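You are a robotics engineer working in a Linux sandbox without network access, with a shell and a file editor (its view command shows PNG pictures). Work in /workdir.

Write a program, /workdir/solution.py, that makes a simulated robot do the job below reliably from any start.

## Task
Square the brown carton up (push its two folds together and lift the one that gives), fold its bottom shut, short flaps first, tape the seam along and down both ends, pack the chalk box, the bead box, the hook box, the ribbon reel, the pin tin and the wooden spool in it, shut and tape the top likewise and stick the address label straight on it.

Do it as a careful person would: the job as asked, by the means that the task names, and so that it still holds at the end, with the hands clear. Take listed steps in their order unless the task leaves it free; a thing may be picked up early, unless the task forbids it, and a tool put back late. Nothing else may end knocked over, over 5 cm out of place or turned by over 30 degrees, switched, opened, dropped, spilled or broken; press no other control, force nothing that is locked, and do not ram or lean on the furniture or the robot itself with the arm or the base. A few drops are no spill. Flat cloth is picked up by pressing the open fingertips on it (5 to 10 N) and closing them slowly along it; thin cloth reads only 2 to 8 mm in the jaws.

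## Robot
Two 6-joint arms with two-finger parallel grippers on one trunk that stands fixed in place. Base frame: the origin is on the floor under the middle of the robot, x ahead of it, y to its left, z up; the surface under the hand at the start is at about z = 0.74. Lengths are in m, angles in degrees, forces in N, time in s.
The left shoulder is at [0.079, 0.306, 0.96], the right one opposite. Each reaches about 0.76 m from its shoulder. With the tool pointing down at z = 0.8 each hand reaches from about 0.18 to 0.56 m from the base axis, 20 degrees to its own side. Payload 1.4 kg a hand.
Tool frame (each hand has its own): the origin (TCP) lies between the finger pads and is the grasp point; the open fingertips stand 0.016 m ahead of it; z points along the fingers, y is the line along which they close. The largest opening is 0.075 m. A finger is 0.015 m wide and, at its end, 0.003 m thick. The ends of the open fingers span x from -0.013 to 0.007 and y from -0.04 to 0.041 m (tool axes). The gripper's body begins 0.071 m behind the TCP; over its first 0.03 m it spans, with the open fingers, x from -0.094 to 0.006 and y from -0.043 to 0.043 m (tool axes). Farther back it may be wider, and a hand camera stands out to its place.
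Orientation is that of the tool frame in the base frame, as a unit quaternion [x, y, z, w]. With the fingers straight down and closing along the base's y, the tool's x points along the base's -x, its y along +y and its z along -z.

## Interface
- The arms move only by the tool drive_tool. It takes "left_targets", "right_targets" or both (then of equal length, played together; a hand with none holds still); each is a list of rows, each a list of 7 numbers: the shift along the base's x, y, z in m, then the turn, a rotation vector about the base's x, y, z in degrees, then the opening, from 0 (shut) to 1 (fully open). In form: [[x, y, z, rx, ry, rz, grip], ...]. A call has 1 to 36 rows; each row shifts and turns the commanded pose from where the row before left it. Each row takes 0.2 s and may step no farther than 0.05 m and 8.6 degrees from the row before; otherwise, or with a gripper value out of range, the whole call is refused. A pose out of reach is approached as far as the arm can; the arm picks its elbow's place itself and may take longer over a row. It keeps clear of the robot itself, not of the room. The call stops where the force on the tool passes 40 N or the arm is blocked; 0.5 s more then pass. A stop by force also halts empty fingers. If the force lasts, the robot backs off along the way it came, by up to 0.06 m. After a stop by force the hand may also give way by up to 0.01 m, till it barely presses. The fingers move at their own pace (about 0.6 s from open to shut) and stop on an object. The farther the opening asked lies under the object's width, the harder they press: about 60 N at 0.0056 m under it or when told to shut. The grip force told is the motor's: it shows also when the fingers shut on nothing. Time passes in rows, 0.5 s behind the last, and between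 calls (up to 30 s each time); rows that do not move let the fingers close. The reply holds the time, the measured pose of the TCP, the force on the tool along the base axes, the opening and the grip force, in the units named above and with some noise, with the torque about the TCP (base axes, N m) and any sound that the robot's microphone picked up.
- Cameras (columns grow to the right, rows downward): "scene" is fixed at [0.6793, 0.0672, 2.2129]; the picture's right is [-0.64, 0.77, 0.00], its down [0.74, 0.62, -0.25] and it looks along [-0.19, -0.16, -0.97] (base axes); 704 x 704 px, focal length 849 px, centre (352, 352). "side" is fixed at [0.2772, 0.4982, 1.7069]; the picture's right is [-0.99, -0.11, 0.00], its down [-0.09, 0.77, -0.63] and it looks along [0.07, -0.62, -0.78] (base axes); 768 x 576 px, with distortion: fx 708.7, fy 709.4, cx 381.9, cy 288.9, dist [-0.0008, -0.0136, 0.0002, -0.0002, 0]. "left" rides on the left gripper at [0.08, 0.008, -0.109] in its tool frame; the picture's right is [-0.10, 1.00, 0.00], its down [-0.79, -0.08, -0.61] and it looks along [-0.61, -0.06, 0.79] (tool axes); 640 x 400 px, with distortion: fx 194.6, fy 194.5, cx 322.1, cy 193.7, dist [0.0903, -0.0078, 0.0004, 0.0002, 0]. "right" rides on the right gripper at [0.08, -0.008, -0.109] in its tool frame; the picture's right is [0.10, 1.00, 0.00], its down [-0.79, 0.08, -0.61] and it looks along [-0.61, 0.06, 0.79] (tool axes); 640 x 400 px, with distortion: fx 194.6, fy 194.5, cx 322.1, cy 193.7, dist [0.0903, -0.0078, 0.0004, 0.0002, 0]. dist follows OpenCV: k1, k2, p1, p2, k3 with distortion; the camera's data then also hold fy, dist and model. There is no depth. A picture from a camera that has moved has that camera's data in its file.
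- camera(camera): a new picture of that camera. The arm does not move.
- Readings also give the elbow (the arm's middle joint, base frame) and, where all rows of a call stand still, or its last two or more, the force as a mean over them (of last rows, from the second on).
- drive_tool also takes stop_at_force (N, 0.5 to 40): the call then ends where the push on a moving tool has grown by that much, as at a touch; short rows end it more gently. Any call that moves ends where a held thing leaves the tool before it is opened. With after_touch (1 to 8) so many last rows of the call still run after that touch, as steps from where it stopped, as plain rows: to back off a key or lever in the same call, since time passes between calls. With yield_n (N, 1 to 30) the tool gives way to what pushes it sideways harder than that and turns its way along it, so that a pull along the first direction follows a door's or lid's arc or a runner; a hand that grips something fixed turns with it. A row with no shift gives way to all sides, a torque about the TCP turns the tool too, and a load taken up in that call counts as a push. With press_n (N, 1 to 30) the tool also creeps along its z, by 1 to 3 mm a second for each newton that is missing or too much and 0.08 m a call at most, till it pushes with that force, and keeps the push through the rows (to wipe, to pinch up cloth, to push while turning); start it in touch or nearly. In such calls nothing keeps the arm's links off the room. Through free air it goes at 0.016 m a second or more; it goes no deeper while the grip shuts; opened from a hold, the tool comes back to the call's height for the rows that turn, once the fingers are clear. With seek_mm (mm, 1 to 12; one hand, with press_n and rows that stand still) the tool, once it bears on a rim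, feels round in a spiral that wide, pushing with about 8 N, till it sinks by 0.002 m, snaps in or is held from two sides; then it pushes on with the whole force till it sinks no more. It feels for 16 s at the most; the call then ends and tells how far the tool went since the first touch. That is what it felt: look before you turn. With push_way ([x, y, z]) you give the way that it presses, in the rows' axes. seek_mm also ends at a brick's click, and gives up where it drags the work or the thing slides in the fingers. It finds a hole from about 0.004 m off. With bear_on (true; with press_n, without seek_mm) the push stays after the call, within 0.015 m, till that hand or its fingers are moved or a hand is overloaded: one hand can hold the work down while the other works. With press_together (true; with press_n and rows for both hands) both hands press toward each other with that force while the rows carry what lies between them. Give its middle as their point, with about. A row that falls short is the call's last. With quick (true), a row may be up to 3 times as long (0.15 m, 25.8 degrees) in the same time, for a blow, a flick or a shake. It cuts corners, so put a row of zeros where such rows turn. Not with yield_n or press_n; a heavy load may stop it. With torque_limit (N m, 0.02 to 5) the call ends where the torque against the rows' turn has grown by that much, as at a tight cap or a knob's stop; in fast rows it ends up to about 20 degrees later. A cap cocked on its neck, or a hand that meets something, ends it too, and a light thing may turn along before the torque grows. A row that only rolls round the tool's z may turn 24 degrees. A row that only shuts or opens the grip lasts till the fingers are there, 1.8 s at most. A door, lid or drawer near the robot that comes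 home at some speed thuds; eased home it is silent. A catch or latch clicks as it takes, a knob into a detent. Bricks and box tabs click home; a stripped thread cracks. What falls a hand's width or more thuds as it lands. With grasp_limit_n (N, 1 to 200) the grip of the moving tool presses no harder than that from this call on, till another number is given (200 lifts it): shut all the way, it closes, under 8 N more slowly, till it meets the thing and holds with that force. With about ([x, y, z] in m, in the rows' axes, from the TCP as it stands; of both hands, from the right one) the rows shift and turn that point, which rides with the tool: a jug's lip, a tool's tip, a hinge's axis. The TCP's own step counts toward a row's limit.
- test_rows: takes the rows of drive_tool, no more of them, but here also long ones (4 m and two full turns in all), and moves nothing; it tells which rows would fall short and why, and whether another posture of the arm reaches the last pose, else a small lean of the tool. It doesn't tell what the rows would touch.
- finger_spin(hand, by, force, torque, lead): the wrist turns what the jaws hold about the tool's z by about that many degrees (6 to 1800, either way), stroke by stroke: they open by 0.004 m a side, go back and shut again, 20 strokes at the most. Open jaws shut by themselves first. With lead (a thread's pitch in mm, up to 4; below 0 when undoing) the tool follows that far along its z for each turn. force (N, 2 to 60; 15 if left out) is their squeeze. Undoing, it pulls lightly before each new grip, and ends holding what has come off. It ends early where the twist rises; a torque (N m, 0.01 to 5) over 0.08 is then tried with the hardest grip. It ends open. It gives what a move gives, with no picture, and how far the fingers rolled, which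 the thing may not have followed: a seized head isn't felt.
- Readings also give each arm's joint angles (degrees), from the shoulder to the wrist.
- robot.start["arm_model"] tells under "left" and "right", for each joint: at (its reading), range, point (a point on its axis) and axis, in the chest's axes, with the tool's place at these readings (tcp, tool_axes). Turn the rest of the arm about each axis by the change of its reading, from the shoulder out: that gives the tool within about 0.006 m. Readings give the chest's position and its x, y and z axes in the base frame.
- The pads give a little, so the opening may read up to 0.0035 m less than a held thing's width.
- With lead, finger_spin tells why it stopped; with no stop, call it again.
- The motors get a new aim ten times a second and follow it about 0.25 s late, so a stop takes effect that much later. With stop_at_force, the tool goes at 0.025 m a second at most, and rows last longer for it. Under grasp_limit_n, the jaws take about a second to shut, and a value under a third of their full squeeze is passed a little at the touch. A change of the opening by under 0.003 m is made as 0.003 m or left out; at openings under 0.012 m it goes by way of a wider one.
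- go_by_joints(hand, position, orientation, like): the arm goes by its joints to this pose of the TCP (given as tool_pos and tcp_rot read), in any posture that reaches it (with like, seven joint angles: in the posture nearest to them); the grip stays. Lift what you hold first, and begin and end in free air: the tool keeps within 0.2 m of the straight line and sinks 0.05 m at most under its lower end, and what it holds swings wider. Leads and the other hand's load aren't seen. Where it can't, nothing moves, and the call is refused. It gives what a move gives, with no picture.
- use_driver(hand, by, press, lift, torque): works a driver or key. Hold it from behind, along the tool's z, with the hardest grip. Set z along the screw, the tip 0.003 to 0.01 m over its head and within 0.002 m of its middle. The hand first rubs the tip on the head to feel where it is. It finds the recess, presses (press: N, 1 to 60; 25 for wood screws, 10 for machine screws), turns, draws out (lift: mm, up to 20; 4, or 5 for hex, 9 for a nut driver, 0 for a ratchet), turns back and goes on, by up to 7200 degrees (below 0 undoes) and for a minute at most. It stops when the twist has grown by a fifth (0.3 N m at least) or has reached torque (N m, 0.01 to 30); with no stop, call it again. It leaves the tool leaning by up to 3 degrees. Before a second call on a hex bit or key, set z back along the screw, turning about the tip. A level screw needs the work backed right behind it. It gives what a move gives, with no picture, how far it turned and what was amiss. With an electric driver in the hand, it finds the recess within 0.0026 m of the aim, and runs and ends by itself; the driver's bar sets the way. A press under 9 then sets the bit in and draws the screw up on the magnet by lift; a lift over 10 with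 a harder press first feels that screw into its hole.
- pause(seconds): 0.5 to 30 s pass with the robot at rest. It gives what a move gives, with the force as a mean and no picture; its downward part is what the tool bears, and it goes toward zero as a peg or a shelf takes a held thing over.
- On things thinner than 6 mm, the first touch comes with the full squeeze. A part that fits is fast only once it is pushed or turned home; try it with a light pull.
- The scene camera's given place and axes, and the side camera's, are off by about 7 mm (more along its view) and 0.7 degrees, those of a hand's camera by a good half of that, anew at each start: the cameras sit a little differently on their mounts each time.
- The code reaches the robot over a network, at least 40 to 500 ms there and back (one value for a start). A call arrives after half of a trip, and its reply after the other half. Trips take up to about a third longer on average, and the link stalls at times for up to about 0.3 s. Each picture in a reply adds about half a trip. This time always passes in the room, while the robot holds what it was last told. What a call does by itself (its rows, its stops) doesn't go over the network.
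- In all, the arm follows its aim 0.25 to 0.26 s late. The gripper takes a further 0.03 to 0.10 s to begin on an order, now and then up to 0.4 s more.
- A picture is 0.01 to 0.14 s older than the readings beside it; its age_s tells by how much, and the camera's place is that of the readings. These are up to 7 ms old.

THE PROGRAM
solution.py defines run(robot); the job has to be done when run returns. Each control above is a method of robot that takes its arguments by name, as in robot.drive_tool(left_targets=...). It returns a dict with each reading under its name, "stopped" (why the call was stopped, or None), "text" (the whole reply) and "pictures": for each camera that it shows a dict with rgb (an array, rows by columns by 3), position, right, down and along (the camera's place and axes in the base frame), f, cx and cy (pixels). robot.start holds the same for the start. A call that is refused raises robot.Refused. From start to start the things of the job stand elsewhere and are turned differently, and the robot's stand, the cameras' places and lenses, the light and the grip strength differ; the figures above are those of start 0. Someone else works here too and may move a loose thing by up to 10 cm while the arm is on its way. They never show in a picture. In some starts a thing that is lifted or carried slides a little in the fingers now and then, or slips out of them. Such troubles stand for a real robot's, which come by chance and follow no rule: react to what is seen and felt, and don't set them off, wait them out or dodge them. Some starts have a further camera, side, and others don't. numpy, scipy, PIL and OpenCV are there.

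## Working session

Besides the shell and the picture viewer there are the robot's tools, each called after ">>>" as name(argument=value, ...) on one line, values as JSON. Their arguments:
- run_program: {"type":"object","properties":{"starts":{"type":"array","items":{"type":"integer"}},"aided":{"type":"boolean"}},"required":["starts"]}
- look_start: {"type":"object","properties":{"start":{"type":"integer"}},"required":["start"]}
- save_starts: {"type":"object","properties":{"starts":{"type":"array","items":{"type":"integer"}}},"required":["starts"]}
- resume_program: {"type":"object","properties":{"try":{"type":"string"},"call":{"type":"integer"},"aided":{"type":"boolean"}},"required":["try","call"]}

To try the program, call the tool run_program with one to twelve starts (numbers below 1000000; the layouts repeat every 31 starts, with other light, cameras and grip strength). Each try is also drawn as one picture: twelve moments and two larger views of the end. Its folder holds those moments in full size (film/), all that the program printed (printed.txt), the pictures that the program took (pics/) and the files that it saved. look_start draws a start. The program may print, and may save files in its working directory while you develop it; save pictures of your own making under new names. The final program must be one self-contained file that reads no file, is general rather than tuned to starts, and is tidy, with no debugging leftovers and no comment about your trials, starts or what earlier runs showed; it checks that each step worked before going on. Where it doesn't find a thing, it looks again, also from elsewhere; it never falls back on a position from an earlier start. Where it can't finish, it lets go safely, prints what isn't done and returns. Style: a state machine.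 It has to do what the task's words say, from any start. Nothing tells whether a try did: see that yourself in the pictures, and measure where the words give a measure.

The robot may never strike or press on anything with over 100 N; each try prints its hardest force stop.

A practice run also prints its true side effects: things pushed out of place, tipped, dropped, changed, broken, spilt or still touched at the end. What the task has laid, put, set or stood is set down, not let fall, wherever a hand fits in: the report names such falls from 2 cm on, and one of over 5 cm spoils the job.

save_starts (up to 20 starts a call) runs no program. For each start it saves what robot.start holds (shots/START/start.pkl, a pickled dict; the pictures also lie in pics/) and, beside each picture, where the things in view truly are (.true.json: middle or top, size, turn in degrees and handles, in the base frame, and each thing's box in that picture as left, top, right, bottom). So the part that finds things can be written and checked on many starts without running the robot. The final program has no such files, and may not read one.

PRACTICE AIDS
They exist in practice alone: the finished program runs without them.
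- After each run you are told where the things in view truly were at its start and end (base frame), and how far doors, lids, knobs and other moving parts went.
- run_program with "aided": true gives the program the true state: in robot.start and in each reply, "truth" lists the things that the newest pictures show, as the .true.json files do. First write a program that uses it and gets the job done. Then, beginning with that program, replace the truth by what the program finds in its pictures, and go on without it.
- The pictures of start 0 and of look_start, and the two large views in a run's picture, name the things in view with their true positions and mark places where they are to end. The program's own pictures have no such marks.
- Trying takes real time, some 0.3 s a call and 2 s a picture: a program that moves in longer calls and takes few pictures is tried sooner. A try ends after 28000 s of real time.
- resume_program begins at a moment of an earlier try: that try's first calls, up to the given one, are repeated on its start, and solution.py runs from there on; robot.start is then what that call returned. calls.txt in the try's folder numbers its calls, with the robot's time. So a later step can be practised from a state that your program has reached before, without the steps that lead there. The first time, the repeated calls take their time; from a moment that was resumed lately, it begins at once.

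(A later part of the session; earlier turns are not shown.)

```bash
cd /workdir; wc -l src/*.py; cat tools/sol.sh; cat src/kin.py
```

```text
   114 src/body.py
    74 src/calib.py
    74 src/carton.py
   143 src/dev.py
   109 src/dev0.py
    89 src/eyes.py
   118 src/find.py
    77 src/harness.py
   120 src/job.py
   146 src/job1.py
   227 src/job2.py
    94 src/job3.py
   220 src/kin.py
   204 src/motion.py
   376 src/plan.py
    54 src/room.py
   265 src/vision.py
  2504 total
#!/bin/bash
# sol.sh [resume] [state] [stop state]
q(){ if [ -z "$1" -o "$1" = - ]; then echo None; else echo "'$1'"; fi; }
cat > /workdir/solution.py <<X
import sys; sys.path.insert(0,'/workdir/src')
def run(robot):
    import harness; harness.main(robot,$(q $1),$(q $2),lambda job,name: name==$(q $3))
X
import copy
import itertools
import math
import numpy as np
import cv2
from scipy.spatial.transform import Rotation as Rot

TABLE = 0.74
UP = np.array([0.0, 0.0, 1.0])
HANDS = ('left', 'right')
SIDE = {'left': 1.0, 'right': -1.0}
Q_LOW = np.array([-148.0, -88.0, 2.0, -88.0, -88.0, -118.0])
Q_HIGH = np.array([148.0, 118.0, 175.0, 88.0, 88.0, 118.0])
UPPER, FORE, WRIST, HAND, CRANK = 0.264, (0.245, 0.06), 0.074, 0.1663, 0.044
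TOOL_IN_WRIST = np.array([[0.0, 0.0, 1.0], [0.0, 1.0, 0.0], [-1.0, 0.0, 0.0]])


class Trouble(Exception):
    """A step did not go as it should."""


def other(hand):
    return HANDS[1 - HANDS.index(hand)]


def vec(*a):
    return np.array(a, float)


def unit(v):
    v = np.asarray(v, float)
    return v / np.linalg.norm(v)


def cross(a, b):
    return np.array([a[1] * b[2] - a[2] * b[1], a[2] * b[0] - a[0] * b[2], a[0] * b[1] - a[1] * b[0]])


def cos_sin(a):
    return math.cos(math.radians(a)), math.sin(math.radians(a))


def heading(az, dip=0.0):
    """The direction with the given azimuth that points down by dip."""
    (c, s), (level, down) = cos_sin(az), cos_sin(dip)
    return np.array([c * level, s * level, -down])


def azimuth(v):
    return math.degrees(math.atan2(v[1], v[0]))


def rx(a):
    c, s = cos_sin(a)
    return np.array([[1, 0, 0], [0, c, -s], [0, s, c]])


def ry(a):
    c, s = cos_sin(a)
    return np.array([[c, 0, s], [0, 1, 0], [-s, 0, c]])


def rz(a):
    c, s = cos_sin(a)
    return np.array([[c, -s, 0], [s, c, 0], [0, 0, 1]])


def spin(w):
    """The rotation for a rotation vector in degrees."""
    return cv2.Rodrigues(np.radians(np.asarray(w, float)))[0]


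def turn(axis, angle):
    return spin(unit(axis) * angle)


def rotvec(R):
    w = vec(R[2, 1] - R[1, 2], R[0, 2] - R[2, 0], R[1, 0] - R[0, 1]) / 2
    s, c = math.sqrt(w @ w), (np.trace(R) - 1) / 2
    if c < -0.9:
        return np.degrees(Rot.from_matrix(R).as_rotvec())
    return w * math.degrees(math.atan2(s, c)) / max(s, 1e-12)


def wrap(a, period=360.0):
    return (a + period / 2) % period - period / 2


def frame(p=(0, 0, 0), R=None):
    T = np.eye(4)
    T[:3, 3] = p
    if R is not None:
        T[:3, :3] = R
    return T


def inv(T):
    return frame(-T[:3, :3].T @ T[:3, 3], T[:3, :3].T)


def apply(T, P):
    return np.asarray(P, float) @ T[:3, :3].T + T[:3, 3]


def shifted(T, d):
    return frame(T[:3, 3] + d, T[:3, :3])


def backed(T, distance):
    return shifted(T, -distance * T[:3, 2])


def about(p, R):
    """The motion that turns by R about the point p."""
    return frame(p - R @ p, R)


def axes(z, y):
    """Tool orientation with its z along z and its y as near to y as may be."""
    z = unit(z)
    y = unit(np.asarray(y, float) - z * np.dot(y, z))
    return np.column_stack([cross(y, z), y, z])


def pointing(az, dip, roll=0.0):
    """Tool orientation that points along a heading; with no roll the fingers close level and the camera is below."""
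    return rz(az) @ ry(90 + dip) @ rz(roll)


def blend(A, B, s):
    return frame(A[:3, 3] + s * (B[:3, 3] - A[:3, 3]), spin(s * rotvec(B[:3, :3] @ A[:3, :3].T)) @ A[:3, :3])


def gap(A, B):
    return np.linalg.norm(B[:3, 3] - A[:3, 3]), np.linalg.norm(rotvec(B[:3, :3] @ A[:3, :3].T))


def arm_base(hand):
    return vec(0.06, 0.3 * SIDE[hand], 0.96)


def joints_of(hand, angles):
    """The six joint angles, with the same senses for both arms, from a reading."""
    s = -SIDE[hand]
    a = angles
    return vec(s * a[0], a[1], a[3], a[4], -s * (a[5] - 90), s * a[6])


def chain(hand, q):
    """Frames of shoulder, elbow, wrist pitch, wrist yaw and tool."""
    shoulder = frame(arm_base(hand), rz(q[0])) @ frame((0.02, 0, 0), ry(q[1]))
    elbow = shoulder @ frame((0, 0, UPPER), ry(q[2] - 90))
    pitch = elbow @ frame((FORE[0], 0, FORE[1]), ry(q[3]))
    yaw = pitch @ frame((WRIST, 0, 0), rz(q[4]))
    tool = yaw @ frame(R=rx(q[5])) @ frame((HAND, 0, -CRANK), TOOL_IN_WRIST)
    return shoulder, elbow, pitch, yaw, tool


def fk(hand, q):
    return chain(hand, q)[-1]


def ik(hand, T):
    """Joint angles for a tool pose (elbow up), or None beyond the arm's length."""
    R = T[:3, :3]
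    w = T[:3, 3] - HAND * R[:, 2] - CRANK * R[:, 0] - arm_base(hand)
    q1 = math.degrees(math.atan2(w[1], w[0]))
    M = rz(-q1) @ R @ TOOL_IN_WRIST.T
    q5 = math.degrees(math.asin(max(-1.0, min(1.0, M[1, 0]))))
    pitch = math.atan2(-M[2, 0], M[0, 0])
    if pitch < -math.pi / 2:
        pitch += 2 * math.pi
    N = rz(-q5) @ ry(-math.degrees(pitch)) @ M
    q6 = math.degrees(math.atan2(N[2, 1], N[1, 1]))
    r = math.hypot(w[0], w[1]) - 0.02 - WRIST * math.cos(pitch)
    z = w[2] + WRIST * math.sin(pitch)
    fore = math.hypot(*FORE)
    c = (r * r + z * z - UPPER ** 2 - fore ** 2) / (2 * UPPER * fore)
    if abs(c) > 1:
        return None
    bend = math.acos(c)
    q2 = math.degrees(math.atan2(r, z) - math.atan2(fore * math.sin(bend), UPPER + fore * c))
    q3 = math.degrees(bend + math.atan2(FORE[1], FORE[0]))
    return vec(q1, q2, q3, math.degrees(pitch) - q2 - q3 + 90, q5, q6)


def reach(hand, T):
    q = ik(hand, T)
    if q is None:
        raise Trouble('a pose is out of the reach of the %s arm' % hand)
    return q


def spare(q):
    """Degrees that the joints have to spare; negative where a pose is out of reach."""
    if q is None:
        return -90.0
    return float(min((q - Q_LOW).min(), (Q_HIGH - q).min(), q[2] - 26.0))


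def joint_axes(hand, q):
    """A point on the axis of each joint, and the axes."""
    shoulder, elbow, pitch, yaw, _ = chain(hand, q)
    points = [arm_base(hand)] + [T[:3, 3] for T in (shoulder, elbow, pitch, yaw, yaw)]
    return np.array(points), np.array([UP, shoulder[:3, 1], elbow[:3, 1], pitch[:3, 1], yaw[:3, 2], yaw[:3, 0]])


GIVE_READ = 1 / vec(4.5, 4.5, 4.5, 0.28, 0.28, 0.21)
GIVE_UNREAD = vec(0.05, 0.05, 0.08, 0.5, 1.35, 0.3)


def loaded(hand, T, pushes, give=GIVE_READ + GIVE_UNREAD):
    """The command under which the soft joints hold the tool at T while it pushes with (force, point) pairs."""
    q = reach(hand, T)
    points, ways = joint_axes(hand, q)
    return fk(hand, q + give * sum((np.cross(p - points, f) * ways).sum(axis=1) for f, p in pushes))


def TRACE(*a):
    print('   ', *[np.round(x, 4) if isinstance(x, (float, np.ndarray)) else x for x in a])
```

```bash
cd /workdir; cat src/body.py src/carton.py
```

```text
from kin import *


# ---------------------------------------------------------------- room and clearances

class Block:
    """A box in the room, given by the frame of its middle and its half sizes. Fingers may touch it if it is work."""

    def __init__(self, T, half, work=False):
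        self.T, self.half, self.work = T, np.asarray(half, float), work
        self.rows = np.column_stack([T[:3, :3].T, -T[:3, 3] @ T[:3, :3], self.half])


def distances(P, blocks):
    """How far each point is from the nearest block; negative inside of one."""
    if not blocks:
        return np.ones(len(P))
    rows = np.array([b.rows for b in blocks])
    d = np.abs(rows[:, :, :3] @ P.T + rows[:, :, 3:4]) - rows[:, :, 4:]
    return (np.sqrt((np.maximum(d, 0) ** 2).sum(axis=1)) + np.minimum(d.max(axis=1), 0)).min(axis=0)


def standing(p, yaw, size):
    """A box of the given size that stands on the table at p."""
    return Block(frame((p[0], p[1], TABLE + size[2] / 2), rz(yaw)), np.asarray(size) / 2)


PLATFORM = Block(frame((-0.1, 0, 0.8)), (0.255, 0.47, 0.115))
FINGER = np.array([[0.0, 0.0015, 0.012, 0.004], [-0.002, 0.002, 0.0, 0.005], [-0.004, 0.003, -0.016, 0.007],
                   [-0.004, 0.006, -0.036, 0.009], [-0.026, 0.005, -0.04, 0.009], [-0.007, 0.011, -0.06, 0.013],
                   [-0.034, 0.011, -0.06, 0.013], [-0.062, 0.008, -0.066, 0.011], [-0.087, 0.004, -0.073, 0.01]])
PALM = np.array([[x, y, -0.089, 0.021] for x in (-0.013, -0.044, -0.075) for y in (-0.025, 0.025)]
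                + [[-0.044, 0, -0.118, 0.032], [-0.044, 0, -0.15, 0.033], [0.0, 0, -0.108, 0.01],
                   [0.03, 0, -0.113, 0.01], [0.055, 0, -0.118, 0.01], [0.089, 0, -0.126, 0.028]])
FINGERS = np.array([row * (1, s, 1, 1) for row in FINGER for s in (1, -1)])
TIP, TOUCHING, OPEN = vec(0, 0, 0.016), 12, 0.075


def tipped(p, R):
    """The tool pose that has the fingertips at p."""
    return frame(p - R @ TIP, R)


def hand_balls(opening):
    """Balls (x, y, z, radius) that fill the hand; the first TOUCHING of them are the fingers."""
    return np.vstack([FINGERS + np.sign(FINGERS) * (0, opening / 2, 0, 0), PALM])


def arm_balls(hand, q, shape):
    """Balls of the hand's shape and of the arm's links in the base frame."""
    shoulder, elbow, pitch, yaw, tool = chain(hand, q)
    s, e, p = shoulder[:3, 3], elbow[:3, 3], pitch[:3, 3]
    bend = apply(elbow, (0.04, 0, FORE[1]))
    links = [(*yaw[:3, 3], 0.036), (*apply(yaw, (0, 0, 0.058)), 0.038), (*p, 0.043)]
    links += [(*(p + (bend - p) * t), r) for t, r in ((0.25, 0.042), (0.5, 0.044), (0.75, 0.058), (1.0, 0.07))]
    links += [(*e, 0.052)] + [(*(s + (e - s) * t), 0.04) for t in (0.75, 0.5, 0.25)] + [(*s, 0.058)]
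    return np.vstack([np.column_stack([apply(tool, shape[:, :3]), shape[:, 3]]), links])


def room_gap(balls, blocks):
    """The least distance between the balls and the table or any of the blocks."""
    P, r = balls[:, :3], balls[:, 3]
    return (np.minimum(P[:, 2] - TABLE, distances(P, blocks)) - r).min()


def self_gap(balls):
    """The least distance between an arm's outer part and the platform or its own upper arm."""
    outer, upper = balls[:-9], balls[-3:]
    return min((distances(outer[:, :3], [PLATFORM]) - outer[:, 3]).min(), arms_gap(outer, upper))


def arms_gap(a, b):
    d = np.linalg.norm(a[:, None, :3] - b[None, :, :3], axis=2)
    return (d - a[:, None, 3] - b[None, :, 3]).min()


def comfort(poses, opening=0.0, blocks=(), load=np.zeros((0, 4))):
    """How well poses of one or both hands can be taken: the least of the spare joint angles (degrees) and the gaps (mm).

    The fingers may touch the table and the work. The load is the right hand's."""
    joints = {hand: ik(hand, T) for hand, T in poses.items()}
    least = min(spare(q) for q in joints.values())
    if least < 0:
        return least - 30
    shape = hand_balls(opening)
    arms = [arm_balls(hand, q, shape if hand == 'left' else np.vstack([shape, load])) for hand, q in joints.items()]
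    gaps = [min(self_gap(balls) - 0.008, room_gap(balls[TOUCHING:], blocks)) for balls in arms]
    fingers = np.vstack([balls[:TOUCHING] for balls in arms])
    gaps.append(2 * (distances(fingers[:, :3], [b for b in blocks if not b.work]) - fingers[:, 3]).min())
    if len(arms) == 2:
        gaps.append(arms_gap(*arms) - 0.018)
    return min(least, 1000 * min(gaps))


def best(options, margins, enough=15.0):
    """The option whose least margin is largest, with that margin; or the first one whose margins are all enough."""
    top = (-math.inf, None)
    for option in options:
        least = math.inf
        for margin in margins(option):
            least = min(least, margin)
            if least <= top[0]:
                break
        else:
            top = (least, option)
            if least >= enough:
                break
    return top


def variants(*choices):
    """All combinations of the choices, those made of early ones first."""
    ranks = sorted(itertools.product(*[range(len(c)) for c in choices]), key=sum)
    return [tuple(c[i] for c, i in zip(choices, rank)) for rank in ranks]
from body import *


# ---------------------------------------------------------------- the carton's shape

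LENGTH, WIDTH, BOARD, FLAP, SLOT = 0.22, 0.15, 0.0035, 0.075, 0.003
END = LENGTH / 2 + BOARD
SIDES = 'LRNF'
SHUT = dict.fromkeys(SIDES, 90.0)
RIM = {'L': 0.0475, 'R': 0.0475, 'N': 0.051, 'F': 0.051}
SPAN = {'L': WIDTH / 2, 'R': WIDTH / 2, 'N': LENGTH / 2, 'F': LENGTH / 2}
SHELL = np.array([(x, y, z) for x in np.linspace(-1, 1, 9) for y in np.linspace(-1, 1, 7) for z in (0, 0.15, 0.4, 1)
                  if max(abs(x), abs(y)) == 1])


class Carton:
    """Pose and shape of the carton.

    Its frame sits in the middle of the near long wall: x runs along that wall to the right, y across
    to the far wall and z toward the end that is worked on. The sides are Left, Right, Near and Far.
    A flap's angle is 0 in line with its wall and 90 when shut. Sealed: the other end is shut."""

    def __init__(self, T, skew, flaps=None, sealed=False):
        self.T, self.skew, self.sealed = T, skew, sealed
        self.flaps = dict.fromkeys(SIDES, 0.0) | (flaps or {})
        self.e, self.f, self.w = T[:3, :3].T
        self.g = T[:3, :3] @ heading(skew)
        self.middle = T[:3, 3] + WIDTH / 2 * self.g
        self.yaw = azimuth(self.e)
        self.top = self.middle + (RIM['N'] + BOARD) * self.w

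    def but(self, T=None, skew=None, **flaps):
        return Carton(self.T if T is None else T, self.skew if skew is None else skew, self.flaps | flaps, self.sealed)

    def nudged(self, d):
        """The carton after a shift (3), a turn about its middle (3) and changes of skew (1) and flaps (4)."""
        T = shifted(about(self.middle, spin(d[3:6])) @ self.T, d[:3])
        return self.but(T, self.skew + d[6], **{k: self.flaps[k] + x for k, x in zip(SIDES, d[7:])})

    def hinge(self, k):
        """The middle of a flap's crease, the inward normal of its wall and the crease's direction."""
        if k in 'LR':
            s = 1 if k == 'R' else -1
            return self.middle + s * LENGTH / 2 * self.e + RIM[k] * self.w, s * cross(self.w, self.g), self.g
        s = 1 if k == 'F' else -1
        return self.middle + s * WIDTH / 2 * self.g + RIM[k] * self.w, -s * self.f, self.e

    def blocks(self, without=''):
        """The boards: for each side its flap at the working end, its wall and its other flap."""
        out = []
        for k in SIDES:
            p, n, t = self.hinge(k)
            for i, (root, way, angle, size) in enumerate([
                    (p, self.w, self.flaps[k], FLAP), (p, -self.w, 0, 2 * RIM[k]),
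                    (p - 2 * RIM[k] * self.w, -self.w, 90 * self.sealed, FLAP)]):
                c, s = cos_sin(angle)
                along, outward = c * way + s * n, s * way - c * n
                T = frame(root + size / 2 * along + BOARD / 2 * outward, np.column_stack([t, along, outward]))
                if i or k not in without:
                    out.append(Block(T, (SPAN[k] - (SLOT if i != 1 else 0), size / 2, BOARD / 2), True))
        return out

    def points(self):
        """Points all round the walls and the straight flaps."""
        along, across, up = SHELL.T
        low, high = (RIM['N'] + (BOARD if shut else FLAP) for shut in (self.sealed, min(self.flaps.values()) > 80))
        return (self.middle + np.outer(along * (LENGTH / 2 + BOARD), self.e) + np.outer(across * (WIDTH / 2 + BOARD), self.g)
                + np.outer(up * (low + high) - low, self.w))

    def solid(self):
        """One block round the squared carton without the flaps of its working end."""
        open_end = 0 if self.sealed else FLAP / 2
        half = vec(LENGTH / 2, WIDTH / 2, RIM['N'] + open_end) + BOARD
        return Block(frame(self.middle - open_end * self.w, self.T[:3, :3]), half, True)
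```

```bash
cd /workdir; cat src/plan.py
```

```text
from room import *


# ---------------------------------------------------------------- poses for the work on the carton

def lying_flat(middle, yaw):
    e = heading(yaw)
    return Carton(frame(vec(*middle[:2], TABLE + BOARD) - WIDTH / 2 * e, np.column_stack([e, UP, cross(e, UP)])), 2)


def upright(middle, yaw, sealed, **flaps):
    z = TABLE + RIM['N'] + (BOARD if sealed else FLAP)
    return Carton(frame(vec(*middle[:2], z) - WIDTH / 2 * heading(yaw + 90), rz(yaw)), 90, flaps, sealed)


def near_foot(C):
    return vec(*(C.T[:3, 3] - BOARD * C.f)[:2], TABLE)


def tilted(C, angle):
    """A standing carton, tipped toward the robot over its near lower edge."""
    return C.but(about(near_foot(C), turn(C.e, angle)) @ C.T)


def rolled_up(C):
    """The standing carton that would become this lying one if it were tipped over."""
    standing_here = upright(C.middle, C.yaw, C.sealed).but(skew=C.skew)
    return standing_here.but(shifted(standing_here.T, (C.T - tilted(standing_here, 90).T)[:3, 3] * (1, 1, 0)))


def free_room(C, room, blocks):
    """How many millimetres the carton stays clear of the blocks and of the table's front edge."""
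    P = C.points()
    return 1000 * min(distances(P, blocks).min() - 0.008, room.inland(P) - 0.005)


def pin_pose(C, R, along):
    return tipped(C.T[:3, 3] + along * C.e + (RIM['L'] + FLAP) * C.w, R)


def fold_pose(C, R, depth, angle):
    return tipped(C.T[:3, 3] + LENGTH / 2 * C.e + depth * C.w + WIDTH * C.but(skew=angle).g, R)


def plan_squaring(C, blocks):
    """How the left hand pins the lower layer and how the right one lifts the right fold."""
    pins = [(axes(-UP - ahead * C.w + aside * C.e, -C.w), along)
            for ahead, aside, along in variants((0.72, 0.58, 0.45), (0.3, 0.6, 0.9), (0.02, -0.01, -0.04))]
    lifters = [(pointing(C.yaw + 180 + az, dip, roll), depth)
               for az, dip, roll, depth in variants((-10, -35, 15), (63, 55, 72), (90, -90), (0.035, -0.02))]
    margin, lifter = best(lifters, lambda o: (comfort({'right': fold_pose(C, *o, a)}, 0, blocks) for a in (2, 90, 135)))
    if margin < 0:
        return margin, None
    shapes = {a: blocks + C.but(skew=a).blocks() for a in (135, 2, 90, 60)}

    def margins(option):
        for a in shapes:
            yield comfort({'left': pin_pose(C, *option), 'right': fold_pose(C, *lifter, a)}, 0, shapes[a])

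    margin, pin = best(pins, margins, 12)
    return margin, (pin, lifter)


def folds(C, depth, out=0.011):
    """Points beside the flat carton's two folds, one for each hand."""
    left = C.T[:3, 3] - (LENGTH / 2 + out) * C.e + depth * C.w
    return {'left': left, 'right': left + (LENGTH + WIDTH + 2 * out) * C.e}


def clamping(points, hand, option):
    """One of two hands whose shut fingertips hold the carton between them at a pair of points."""
    swing, dip, roll = option
    return tipped(points[hand], pointing(azimuth(points[other(hand)] - points[hand]) + SIDE[hand] * swing, dip, SIDE[hand] * roll))


def plan_clamp(stations, swings, dips):
    """For each hand, how it points while the carton is taken through stations: pairs of points and the blocks there."""
    plans = {}
    for hand in HANDS:
        def margins(option):
            for points, blocks in stations:
                yield comfort({h: clamping(points, h, o) for h, o in (plans | {hand: option}).items()}, 0, blocks)

        margin, plans[hand] = best(variants(swings, dips, (-90, -45, 0, 45, 90)), margins)
    return margin, plans


def plan_slide(C, goal, blocks):
    def plan(depth):
        return plan_clamp([(folds(c, depth), blocks) for c in (C, goal)], (10, 30, -10, 45), (55, 65, 45, 75, 35))

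    margin, depth = best((0, 0.04, -0.04, 0.08, -0.08), lambda d: [plan(d)[0]], 10)
    return margin, (plan(depth)[1], depth)


def squaring_margins(C, room, blocks):
    yield 1000 * min(distances(C.but(skew=a).points(), blocks).min() for a in (135, 2)) + 3
    yield 1000 * room.inland(pin_pose(C, np.eye(3), 0)[:3, 3]) - 30
    yield plan_squaring(C, blocks)[0]


def squaring_place(C, room, blocks):
    """The nearest place where the flat carton can be squared up."""
    middle = C.T[:3, 3] + WIDTH / 2 * C.e
    yaws = sorted([C.yaw, -110, -102, -94, -86], key=lambda yaw: abs(yaw - C.yaw))
    margin, spot = best(places(*middle[:2], yaws), lambda spot: squaring_margins(lying_flat(*spot), room, blocks), 10)
    return margin, lying_flat(*spot)


def on_far_flap(C, dip, roll, above=0.0):
    """The hand with its jaws round the edge of the far flap, or with their middle that much above it."""
    R = pointing(C.yaw + 90, dip, roll)
    edge = C.hinge('F')[0] + FLAP * turn(C.e, C.flaps['F']) @ C.w + BOARD / 2 * C.f
    return frame(edge + 0.011 * R[:, 2] + above * cross(C.e, R[:, 2]), R)


def raising(lying, end, dip, roll, height):
    """Carton and hand on the way from lying to standing. The upper flap first rests on the lower jaw and is then held."""
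    start, steps = rolled_up(lying), []
    for share, tilt, lift, above in ((0, 90, 0, 0.008), (0, 78, 0, 0.015), (0, 62, 0, 0.008), (0.15, 50, 0.7 * height, 0),
                                     (0.6, 38, height, 0), (1, 26, height, 0), (1, 14, 0.002, 0), (1, 7, 0, 0)):
        C = tilted(start.but(blend(start.T, end.T, share)), tilt)
        C = C.but(shifted(C.T, lift * UP), F=lying.flaps['F'])
        steps.append((C, on_far_flap(C, float(np.clip(94 - tilt, dip, 82)), roll, above)))
    return steps


def plan_raising(lying, end, blocks):
    def margins(option):
        steps = raising(lying, end, *option)
        yield comfort({'right': backed(steps[0][1], 0.035)}, 0.04, blocks) + 4
        for C, T in steps[::-1]:
            yield comfort({'right': T}, 0, blocks)
        for C, T in steps[3:-1]:
            yield 1000 * distances(C.points(), blocks).min()

    return best(variants((30, 37, 44), (-90, 90), (0.02, 0.06)), margins, 8)


SWING_HEIGHT, PIVOT, HANDLE = 0.09, (-0.058, -0.032), (0.0, 0.03)


def ends(C, place, out=0.0, lift=0.0):
    """The points of the two end walls at a place across the carton and up from its middle."""
    return {h: C.middle + place[0] * C.g + (place[1] + lift) * UP - SIDE[h] * (END + out) * C.e for h in HANDS}


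def plan_carry(C, goal, blocks):
    stations = [(ends(c, HANDLE, out), blocks + [c.solid()]) for c in (C, goal) for out in (0, 0.02)]
    return plan_clamp(stations, (10, 35, 55, 70, 85), (55, 45, 65, 75))


def swung(C, angle):
    return C.but(shifted(about(ends(C, PIVOT)['left'], turn(C.e, -angle)) @ C.T, SWING_HEIGHT * UP))


def turned_over(C):
    """The lying carton that a standing one swings into. Its open end is now the one that is worked on."""
    T = swung(C, 90).T @ frame(WIDTH * heading(C.skew), rx(180))
    return Carton(shifted(T, (TABLE + BOARD - T[2, 3]) * UP), 180 - C.skew, sealed=True)


def plan_swing(C, blocks):
    around = blocks + [Block(frame(C.middle, rz(C.yaw)), (END, 0.17, 0.2), True)]
    stations = [(ends(C, PIVOT, *place), around) for place in ((0, 0), (0, SWING_HEIGHT), (0.02, 0))]
    return plan_clamp(stations, (10, 30, 45, 55), (30, 20, 40, 50))


def bent(C, k, T, angle):
    """Where a hand that holds a flap comes to be when the flap is bent inward by an angle."""
    p, n, _ = C.hinge(k)
    return about(p, turn(cross(UP, n), angle)) @ T


BEND, PRESS, DEPTH = {'L': 48, 'R': 48, 'N': 88, 'F': 88}, 128, 0.034


def flap_hold(C, k, hand, lean, along, s):
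    """The hand on an upright flap: from above on a short one, from the side on a long one."""
    p, n, t = C.hinge(k)
    if k in 'LR':
        return frame(p + 0.063 * UP - BOARD / 2 * n + along * t, axes(turn(n, lean) @ -UP, s * n))
    return frame(p + 0.06 * UP - BOARD / 2 * n - along * SIDE[hand] * t, axes(heading(azimuth(SIDE[hand] * t), lean), s * n))


def plan_bend(C, k, blocks, goal=None):
    """A hand and its hold on a flap, with which it can draw the carton to the goal and bend the flap."""
    goal = goal or C
    here, there = (blocks + c.blocks(without=k) for c in (C, goal))
    if k in 'LR':
        holds = variants(HANDS[::-1], (0, 15, -15, 30, -30, 45, -45), (0, -0.025, 0.025), (1, -1))
    else:
        holds = [(hand, *hold) for hand in HANDS for hold in variants((20, 10, 30, 0, 40), [0.098], (1, -1))]

    def margins(hold):
        first, last, left = (bent(c, k, flap_hold(c, k, *hold), a) for c, a in ((C, C.flaps[k]), (goal, BEND[k]), (goal, 0.55 * BEND[k])))
        for pose, around in ((last, there), (backed(first, 0.045), here), (first, here), (backed(left, 0.04), there)):
            yield comfort({hold[0]: pose}, 0.03, around)

    return best(holds, margins)


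def pressing(C, hand, option, angle):
    """The pose with the fingertips on a short flap at an angle, the point that they touch and the way that they push."""
    swing, dip, roll = option
    p, n, _ = C.hinge('L' if hand == 'left' else 'R')
    c, s = cos_sin(angle)
    point, push = p + 0.06 * (c * UP + s * n), c * n - s * UP
    R = pointing(azimuth(n) + SIDE[hand] * swing, dip - 10 * ramp(-angle, -PRESS, -85), SIDE[hand] * roll)
    return tipped(point - (BOARD + 0.003) * push, R), point, push


def plan_press(C, blocks):
    """For each hand, how it points while it presses its short flap down."""
    shapes = {a: blocks + C.but(L=a, R=a).blocks() for a in (PRESS, 30, 90)}
    options = variants((0, 15, 30, -15, 45), (55, 62, 70), (0, 20, -20, 40, -40))
    plans = {}
    for hand in HANDS:
        def margins(option):
            for a in shapes:
                yield comfort({h: pressing(C, h, o, a)[0] for h, o in (plans | {hand: option}).items()}, 0, shapes[a])

        margin, plans[hand] = best(options, margins)
    return margin, plans


def astride(C, k, option, opening, depth):
    """The hand with one jaw on the outside of an end wall and its fingertips at a depth under the crease."""
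    _, dip, along, roll = option
    p, n, t = C.hinge(k)
    return tipped(p + (opening / 2 - BOARD) * n + along * t - depth * UP, pointing(azimuth(t), dip, roll))


def plan_squeeze(C, k, blocks):
    around = blocks + C.but(L=90, R=90).blocks(without=k)

    def margins(option):
        for opening, depth in ((0.06, -0.05), (0.056, DEPTH), (0.014, DEPTH)):
            yield comfort({option[0]: astride(C, k, option, opening, depth)}, opening, around)

    return best(variants(HANDS[::-1], (84, 78, 90, 96), (-0.03, -0.045, -0.015), [0]), margins, 6)


# ---------------------------------------------------------------- poses for the work with the tape gun

ROLLER, ROLLER_RADIUS, GUN_MIDDLE, GUN_WEIGHT = vec(0.232, -0.035, 0), 0.014, vec(0.112, 0.01, 0), 3.7
GUN_BALLS = np.array([[u, v, 0, r] for u, v, r in [
    (-0.04, 0, 0.022), (-0.015, 0, 0.022), (0.01, 0, 0.022), (0.06, 0.005, 0.028), (0.1, 0.025, 0.035),
    (0.127, 0.05, 0.035), (0.127, 0, 0.035), (0.152, 0.025, 0.035), (0.19, -0.015, 0.03), (0.228, -0.03, 0.03)]])
PLAIN_HOLD = frame((0.05, 0, 0), pointing(0, 70))
WORK_HOLD = frame((0.04, 0, 0), pointing(0, 65, 180))


def gun_load(hold):
    return np.column_stack([apply(inv(hold), GUN_BALLS[:, :3]), GUN_BALLS[:, 3]])


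def lying_gun(place, yaw):
    return frame((*place[:2], TABLE + 0.029), rz(yaw))


def over_gun(G, hold):
    """The pose above a lying gun from which the hand's camera sees all of it."""
    return backed(G @ frame((0.1 * max(hold[0, 0], 0), 0, 0)) @ hold, 0.1)


def gun_margins(G, hold, blocks):
    for T in (G @ hold, backed(G @ hold, 0.07), over_gun(G, hold)):
        yield comfort({'right': T}, 0.05, blocks)


def gun_rest(home, room, blocks):
    """Where the gun can lie near its home so that it can be taken with either hold."""
    def margins(spot):
        G = lying_gun(*spot)
        P = apply(G, GUN_BALLS[:, :3])
        yield 1000 * min((distances(P, blocks) - GUN_BALLS[:, 3]).min() - 0.01, room.inland(P) - 0.01)
        for hold in (WORK_HOLD, PLAIN_HOLD):
            yield from gun_margins(G, hold, blocks)

    margin, spot = best(places(home.place[0] - 0.02, home.place[1] + 0.02, (30, 38, 46, 54, 62, 70)), margins, 10)
    return margin, lying_gun(*spot)


def working_gun(C, along, up, slope):
    """The gun with its roller over the seam and its handle rising toward the left at a slope."""
    c, s = cos_sin(slope)
    u, v = c * C.e - s * UP, s * C.e + c * UP
    return frame(C.top + along * C.e + up * UP, np.column_stack([u, v, cross(u, v)])) @ frame(-ROLLER)


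PALM_SIDE = vec(-0.044, 0.043, -0.075)


def paddle_pose(C, option):
    swing, dip = option
    return frame(C.top - 0.05 * C.e, pointing(C.yaw + swing, dip, -90)) @ frame(-PALM_SIDE)


def steady_pose(C, option):
    swing, dip, roll = option
    return tipped(C.top - 0.075 * C.e + 0.058 * C.f, pointing(C.yaw + swing, dip, roll))


def plan_holder(C, blocks, pose, options, gun_places):
    """How the left hand holds the carton down while the gun works at some places."""
    guns = [working_gun(C, *place) @ WORK_HOLD for place in gun_places]
    load, around = gun_load(WORK_HOLD)[:-2], blocks + [C.solid()]

    def margins(option):
        T = shifted(pose(C, option), 0.02 * UP)
        yield comfort({'left': T}, 0, around)
        for gun in guns:
            yield comfort({'left': T, 'right': gun}, 0, blocks, load)

    return best(options, margins)


def plan_paddle(C, blocks):
    return plan_holder(C, blocks, paddle_pose, variants((0, -8, 8), (10, 14)), [(0.16, -0.06, 88), (0.06, 0.014, 88)])


def plan_steady(C, blocks):
    return plan_holder(C, blocks, steady_pose, variants((-48, -38, -58), (18, 26), (-30, -50, -10)),
                       [(-0.13, -0.055, 38), (-0.15, -0.055, 55), (-0.11, 0.014, 45), (-0.04, 0.014, 60)])


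# ---------------------------------------------------------------- places for the carton

def places(x, y, yaws):
    """Places round a preferred one, the nearest first."""
    steps = np.arange(-7, 8) * 0.02
    grid = sorted(itertools.product(steps, steps, range(len(yaws))), key=lambda p: math.hypot(p[0], p[1], 0.025 * p[2]))
    return [((x + dx, y + dy), yaws[i]) for dx, dy, i in grid]


def best_place(spots, sealed, margins, room, blocks, enough=11.0):
    def all_margins(spot):
        C = upright(*spot, sealed)
        yield free_room(C, room, blocks)
        yield from margins(C, blocks)

    margin, spot = best(spots, all_margins, enough)
    return margin, upright(*spot, sealed)


def short_flap_margins(C, blocks):
    for hand in HANDS:
        yield max(spare(ik(hand, pressing(C, hand, (swing, 55, 0), PRESS)[0])) for swing in (0, 30))
    yield plan_press(C, blocks)[0]
    for k in 'LR':
        yield plan_squeeze(C, k, blocks)[0] + 5
        yield plan_bend(C, k, blocks)[0]


def swinging_margins(C, blocks, start, end):
    C = C.but(**SHUT)
    yield 1000 * min(distances(c.points(), blocks).min() for c in (swung(C, 30), swung(C, 60), turned_over(C))) - 10
    yield plan_raising(turned_over(C), end, blocks)[0] + 4
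    yield plan_swing(C, blocks)[0]
    yield plan_carry(start, C, blocks)[0] + 6


def sealing_margins(C, blocks):
    for place in ((0.16, -0.06, 88), (-0.13, -0.055, 38)):
        yield comfort({'right': working_gun(C, *place) @ WORK_HOLD}, 0.02, blocks, gun_load(WORK_HOLD)[:-1])
    yield comfort({'left': paddle_pose(C, (0, 10))}, 0, blocks)
    for k in 'FN':
        yield plan_bend(C.but(L=85, R=85, N=40 * (k == 'F')), k, blocks)[0] + 2
    yield plan_paddle(C, blocks)[0]
    yield plan_steady(C, blocks)[0]


FOLDING_SPOTS = places(0.42, -0.17, (-78, -86, -70))
SEALING_SPOTS = places(0.475, -0.22, (-52, -57, -47, -62, -42))
SWINGING_SPOTS = places(0.5, -0.2, (-76, -84, -68))
```

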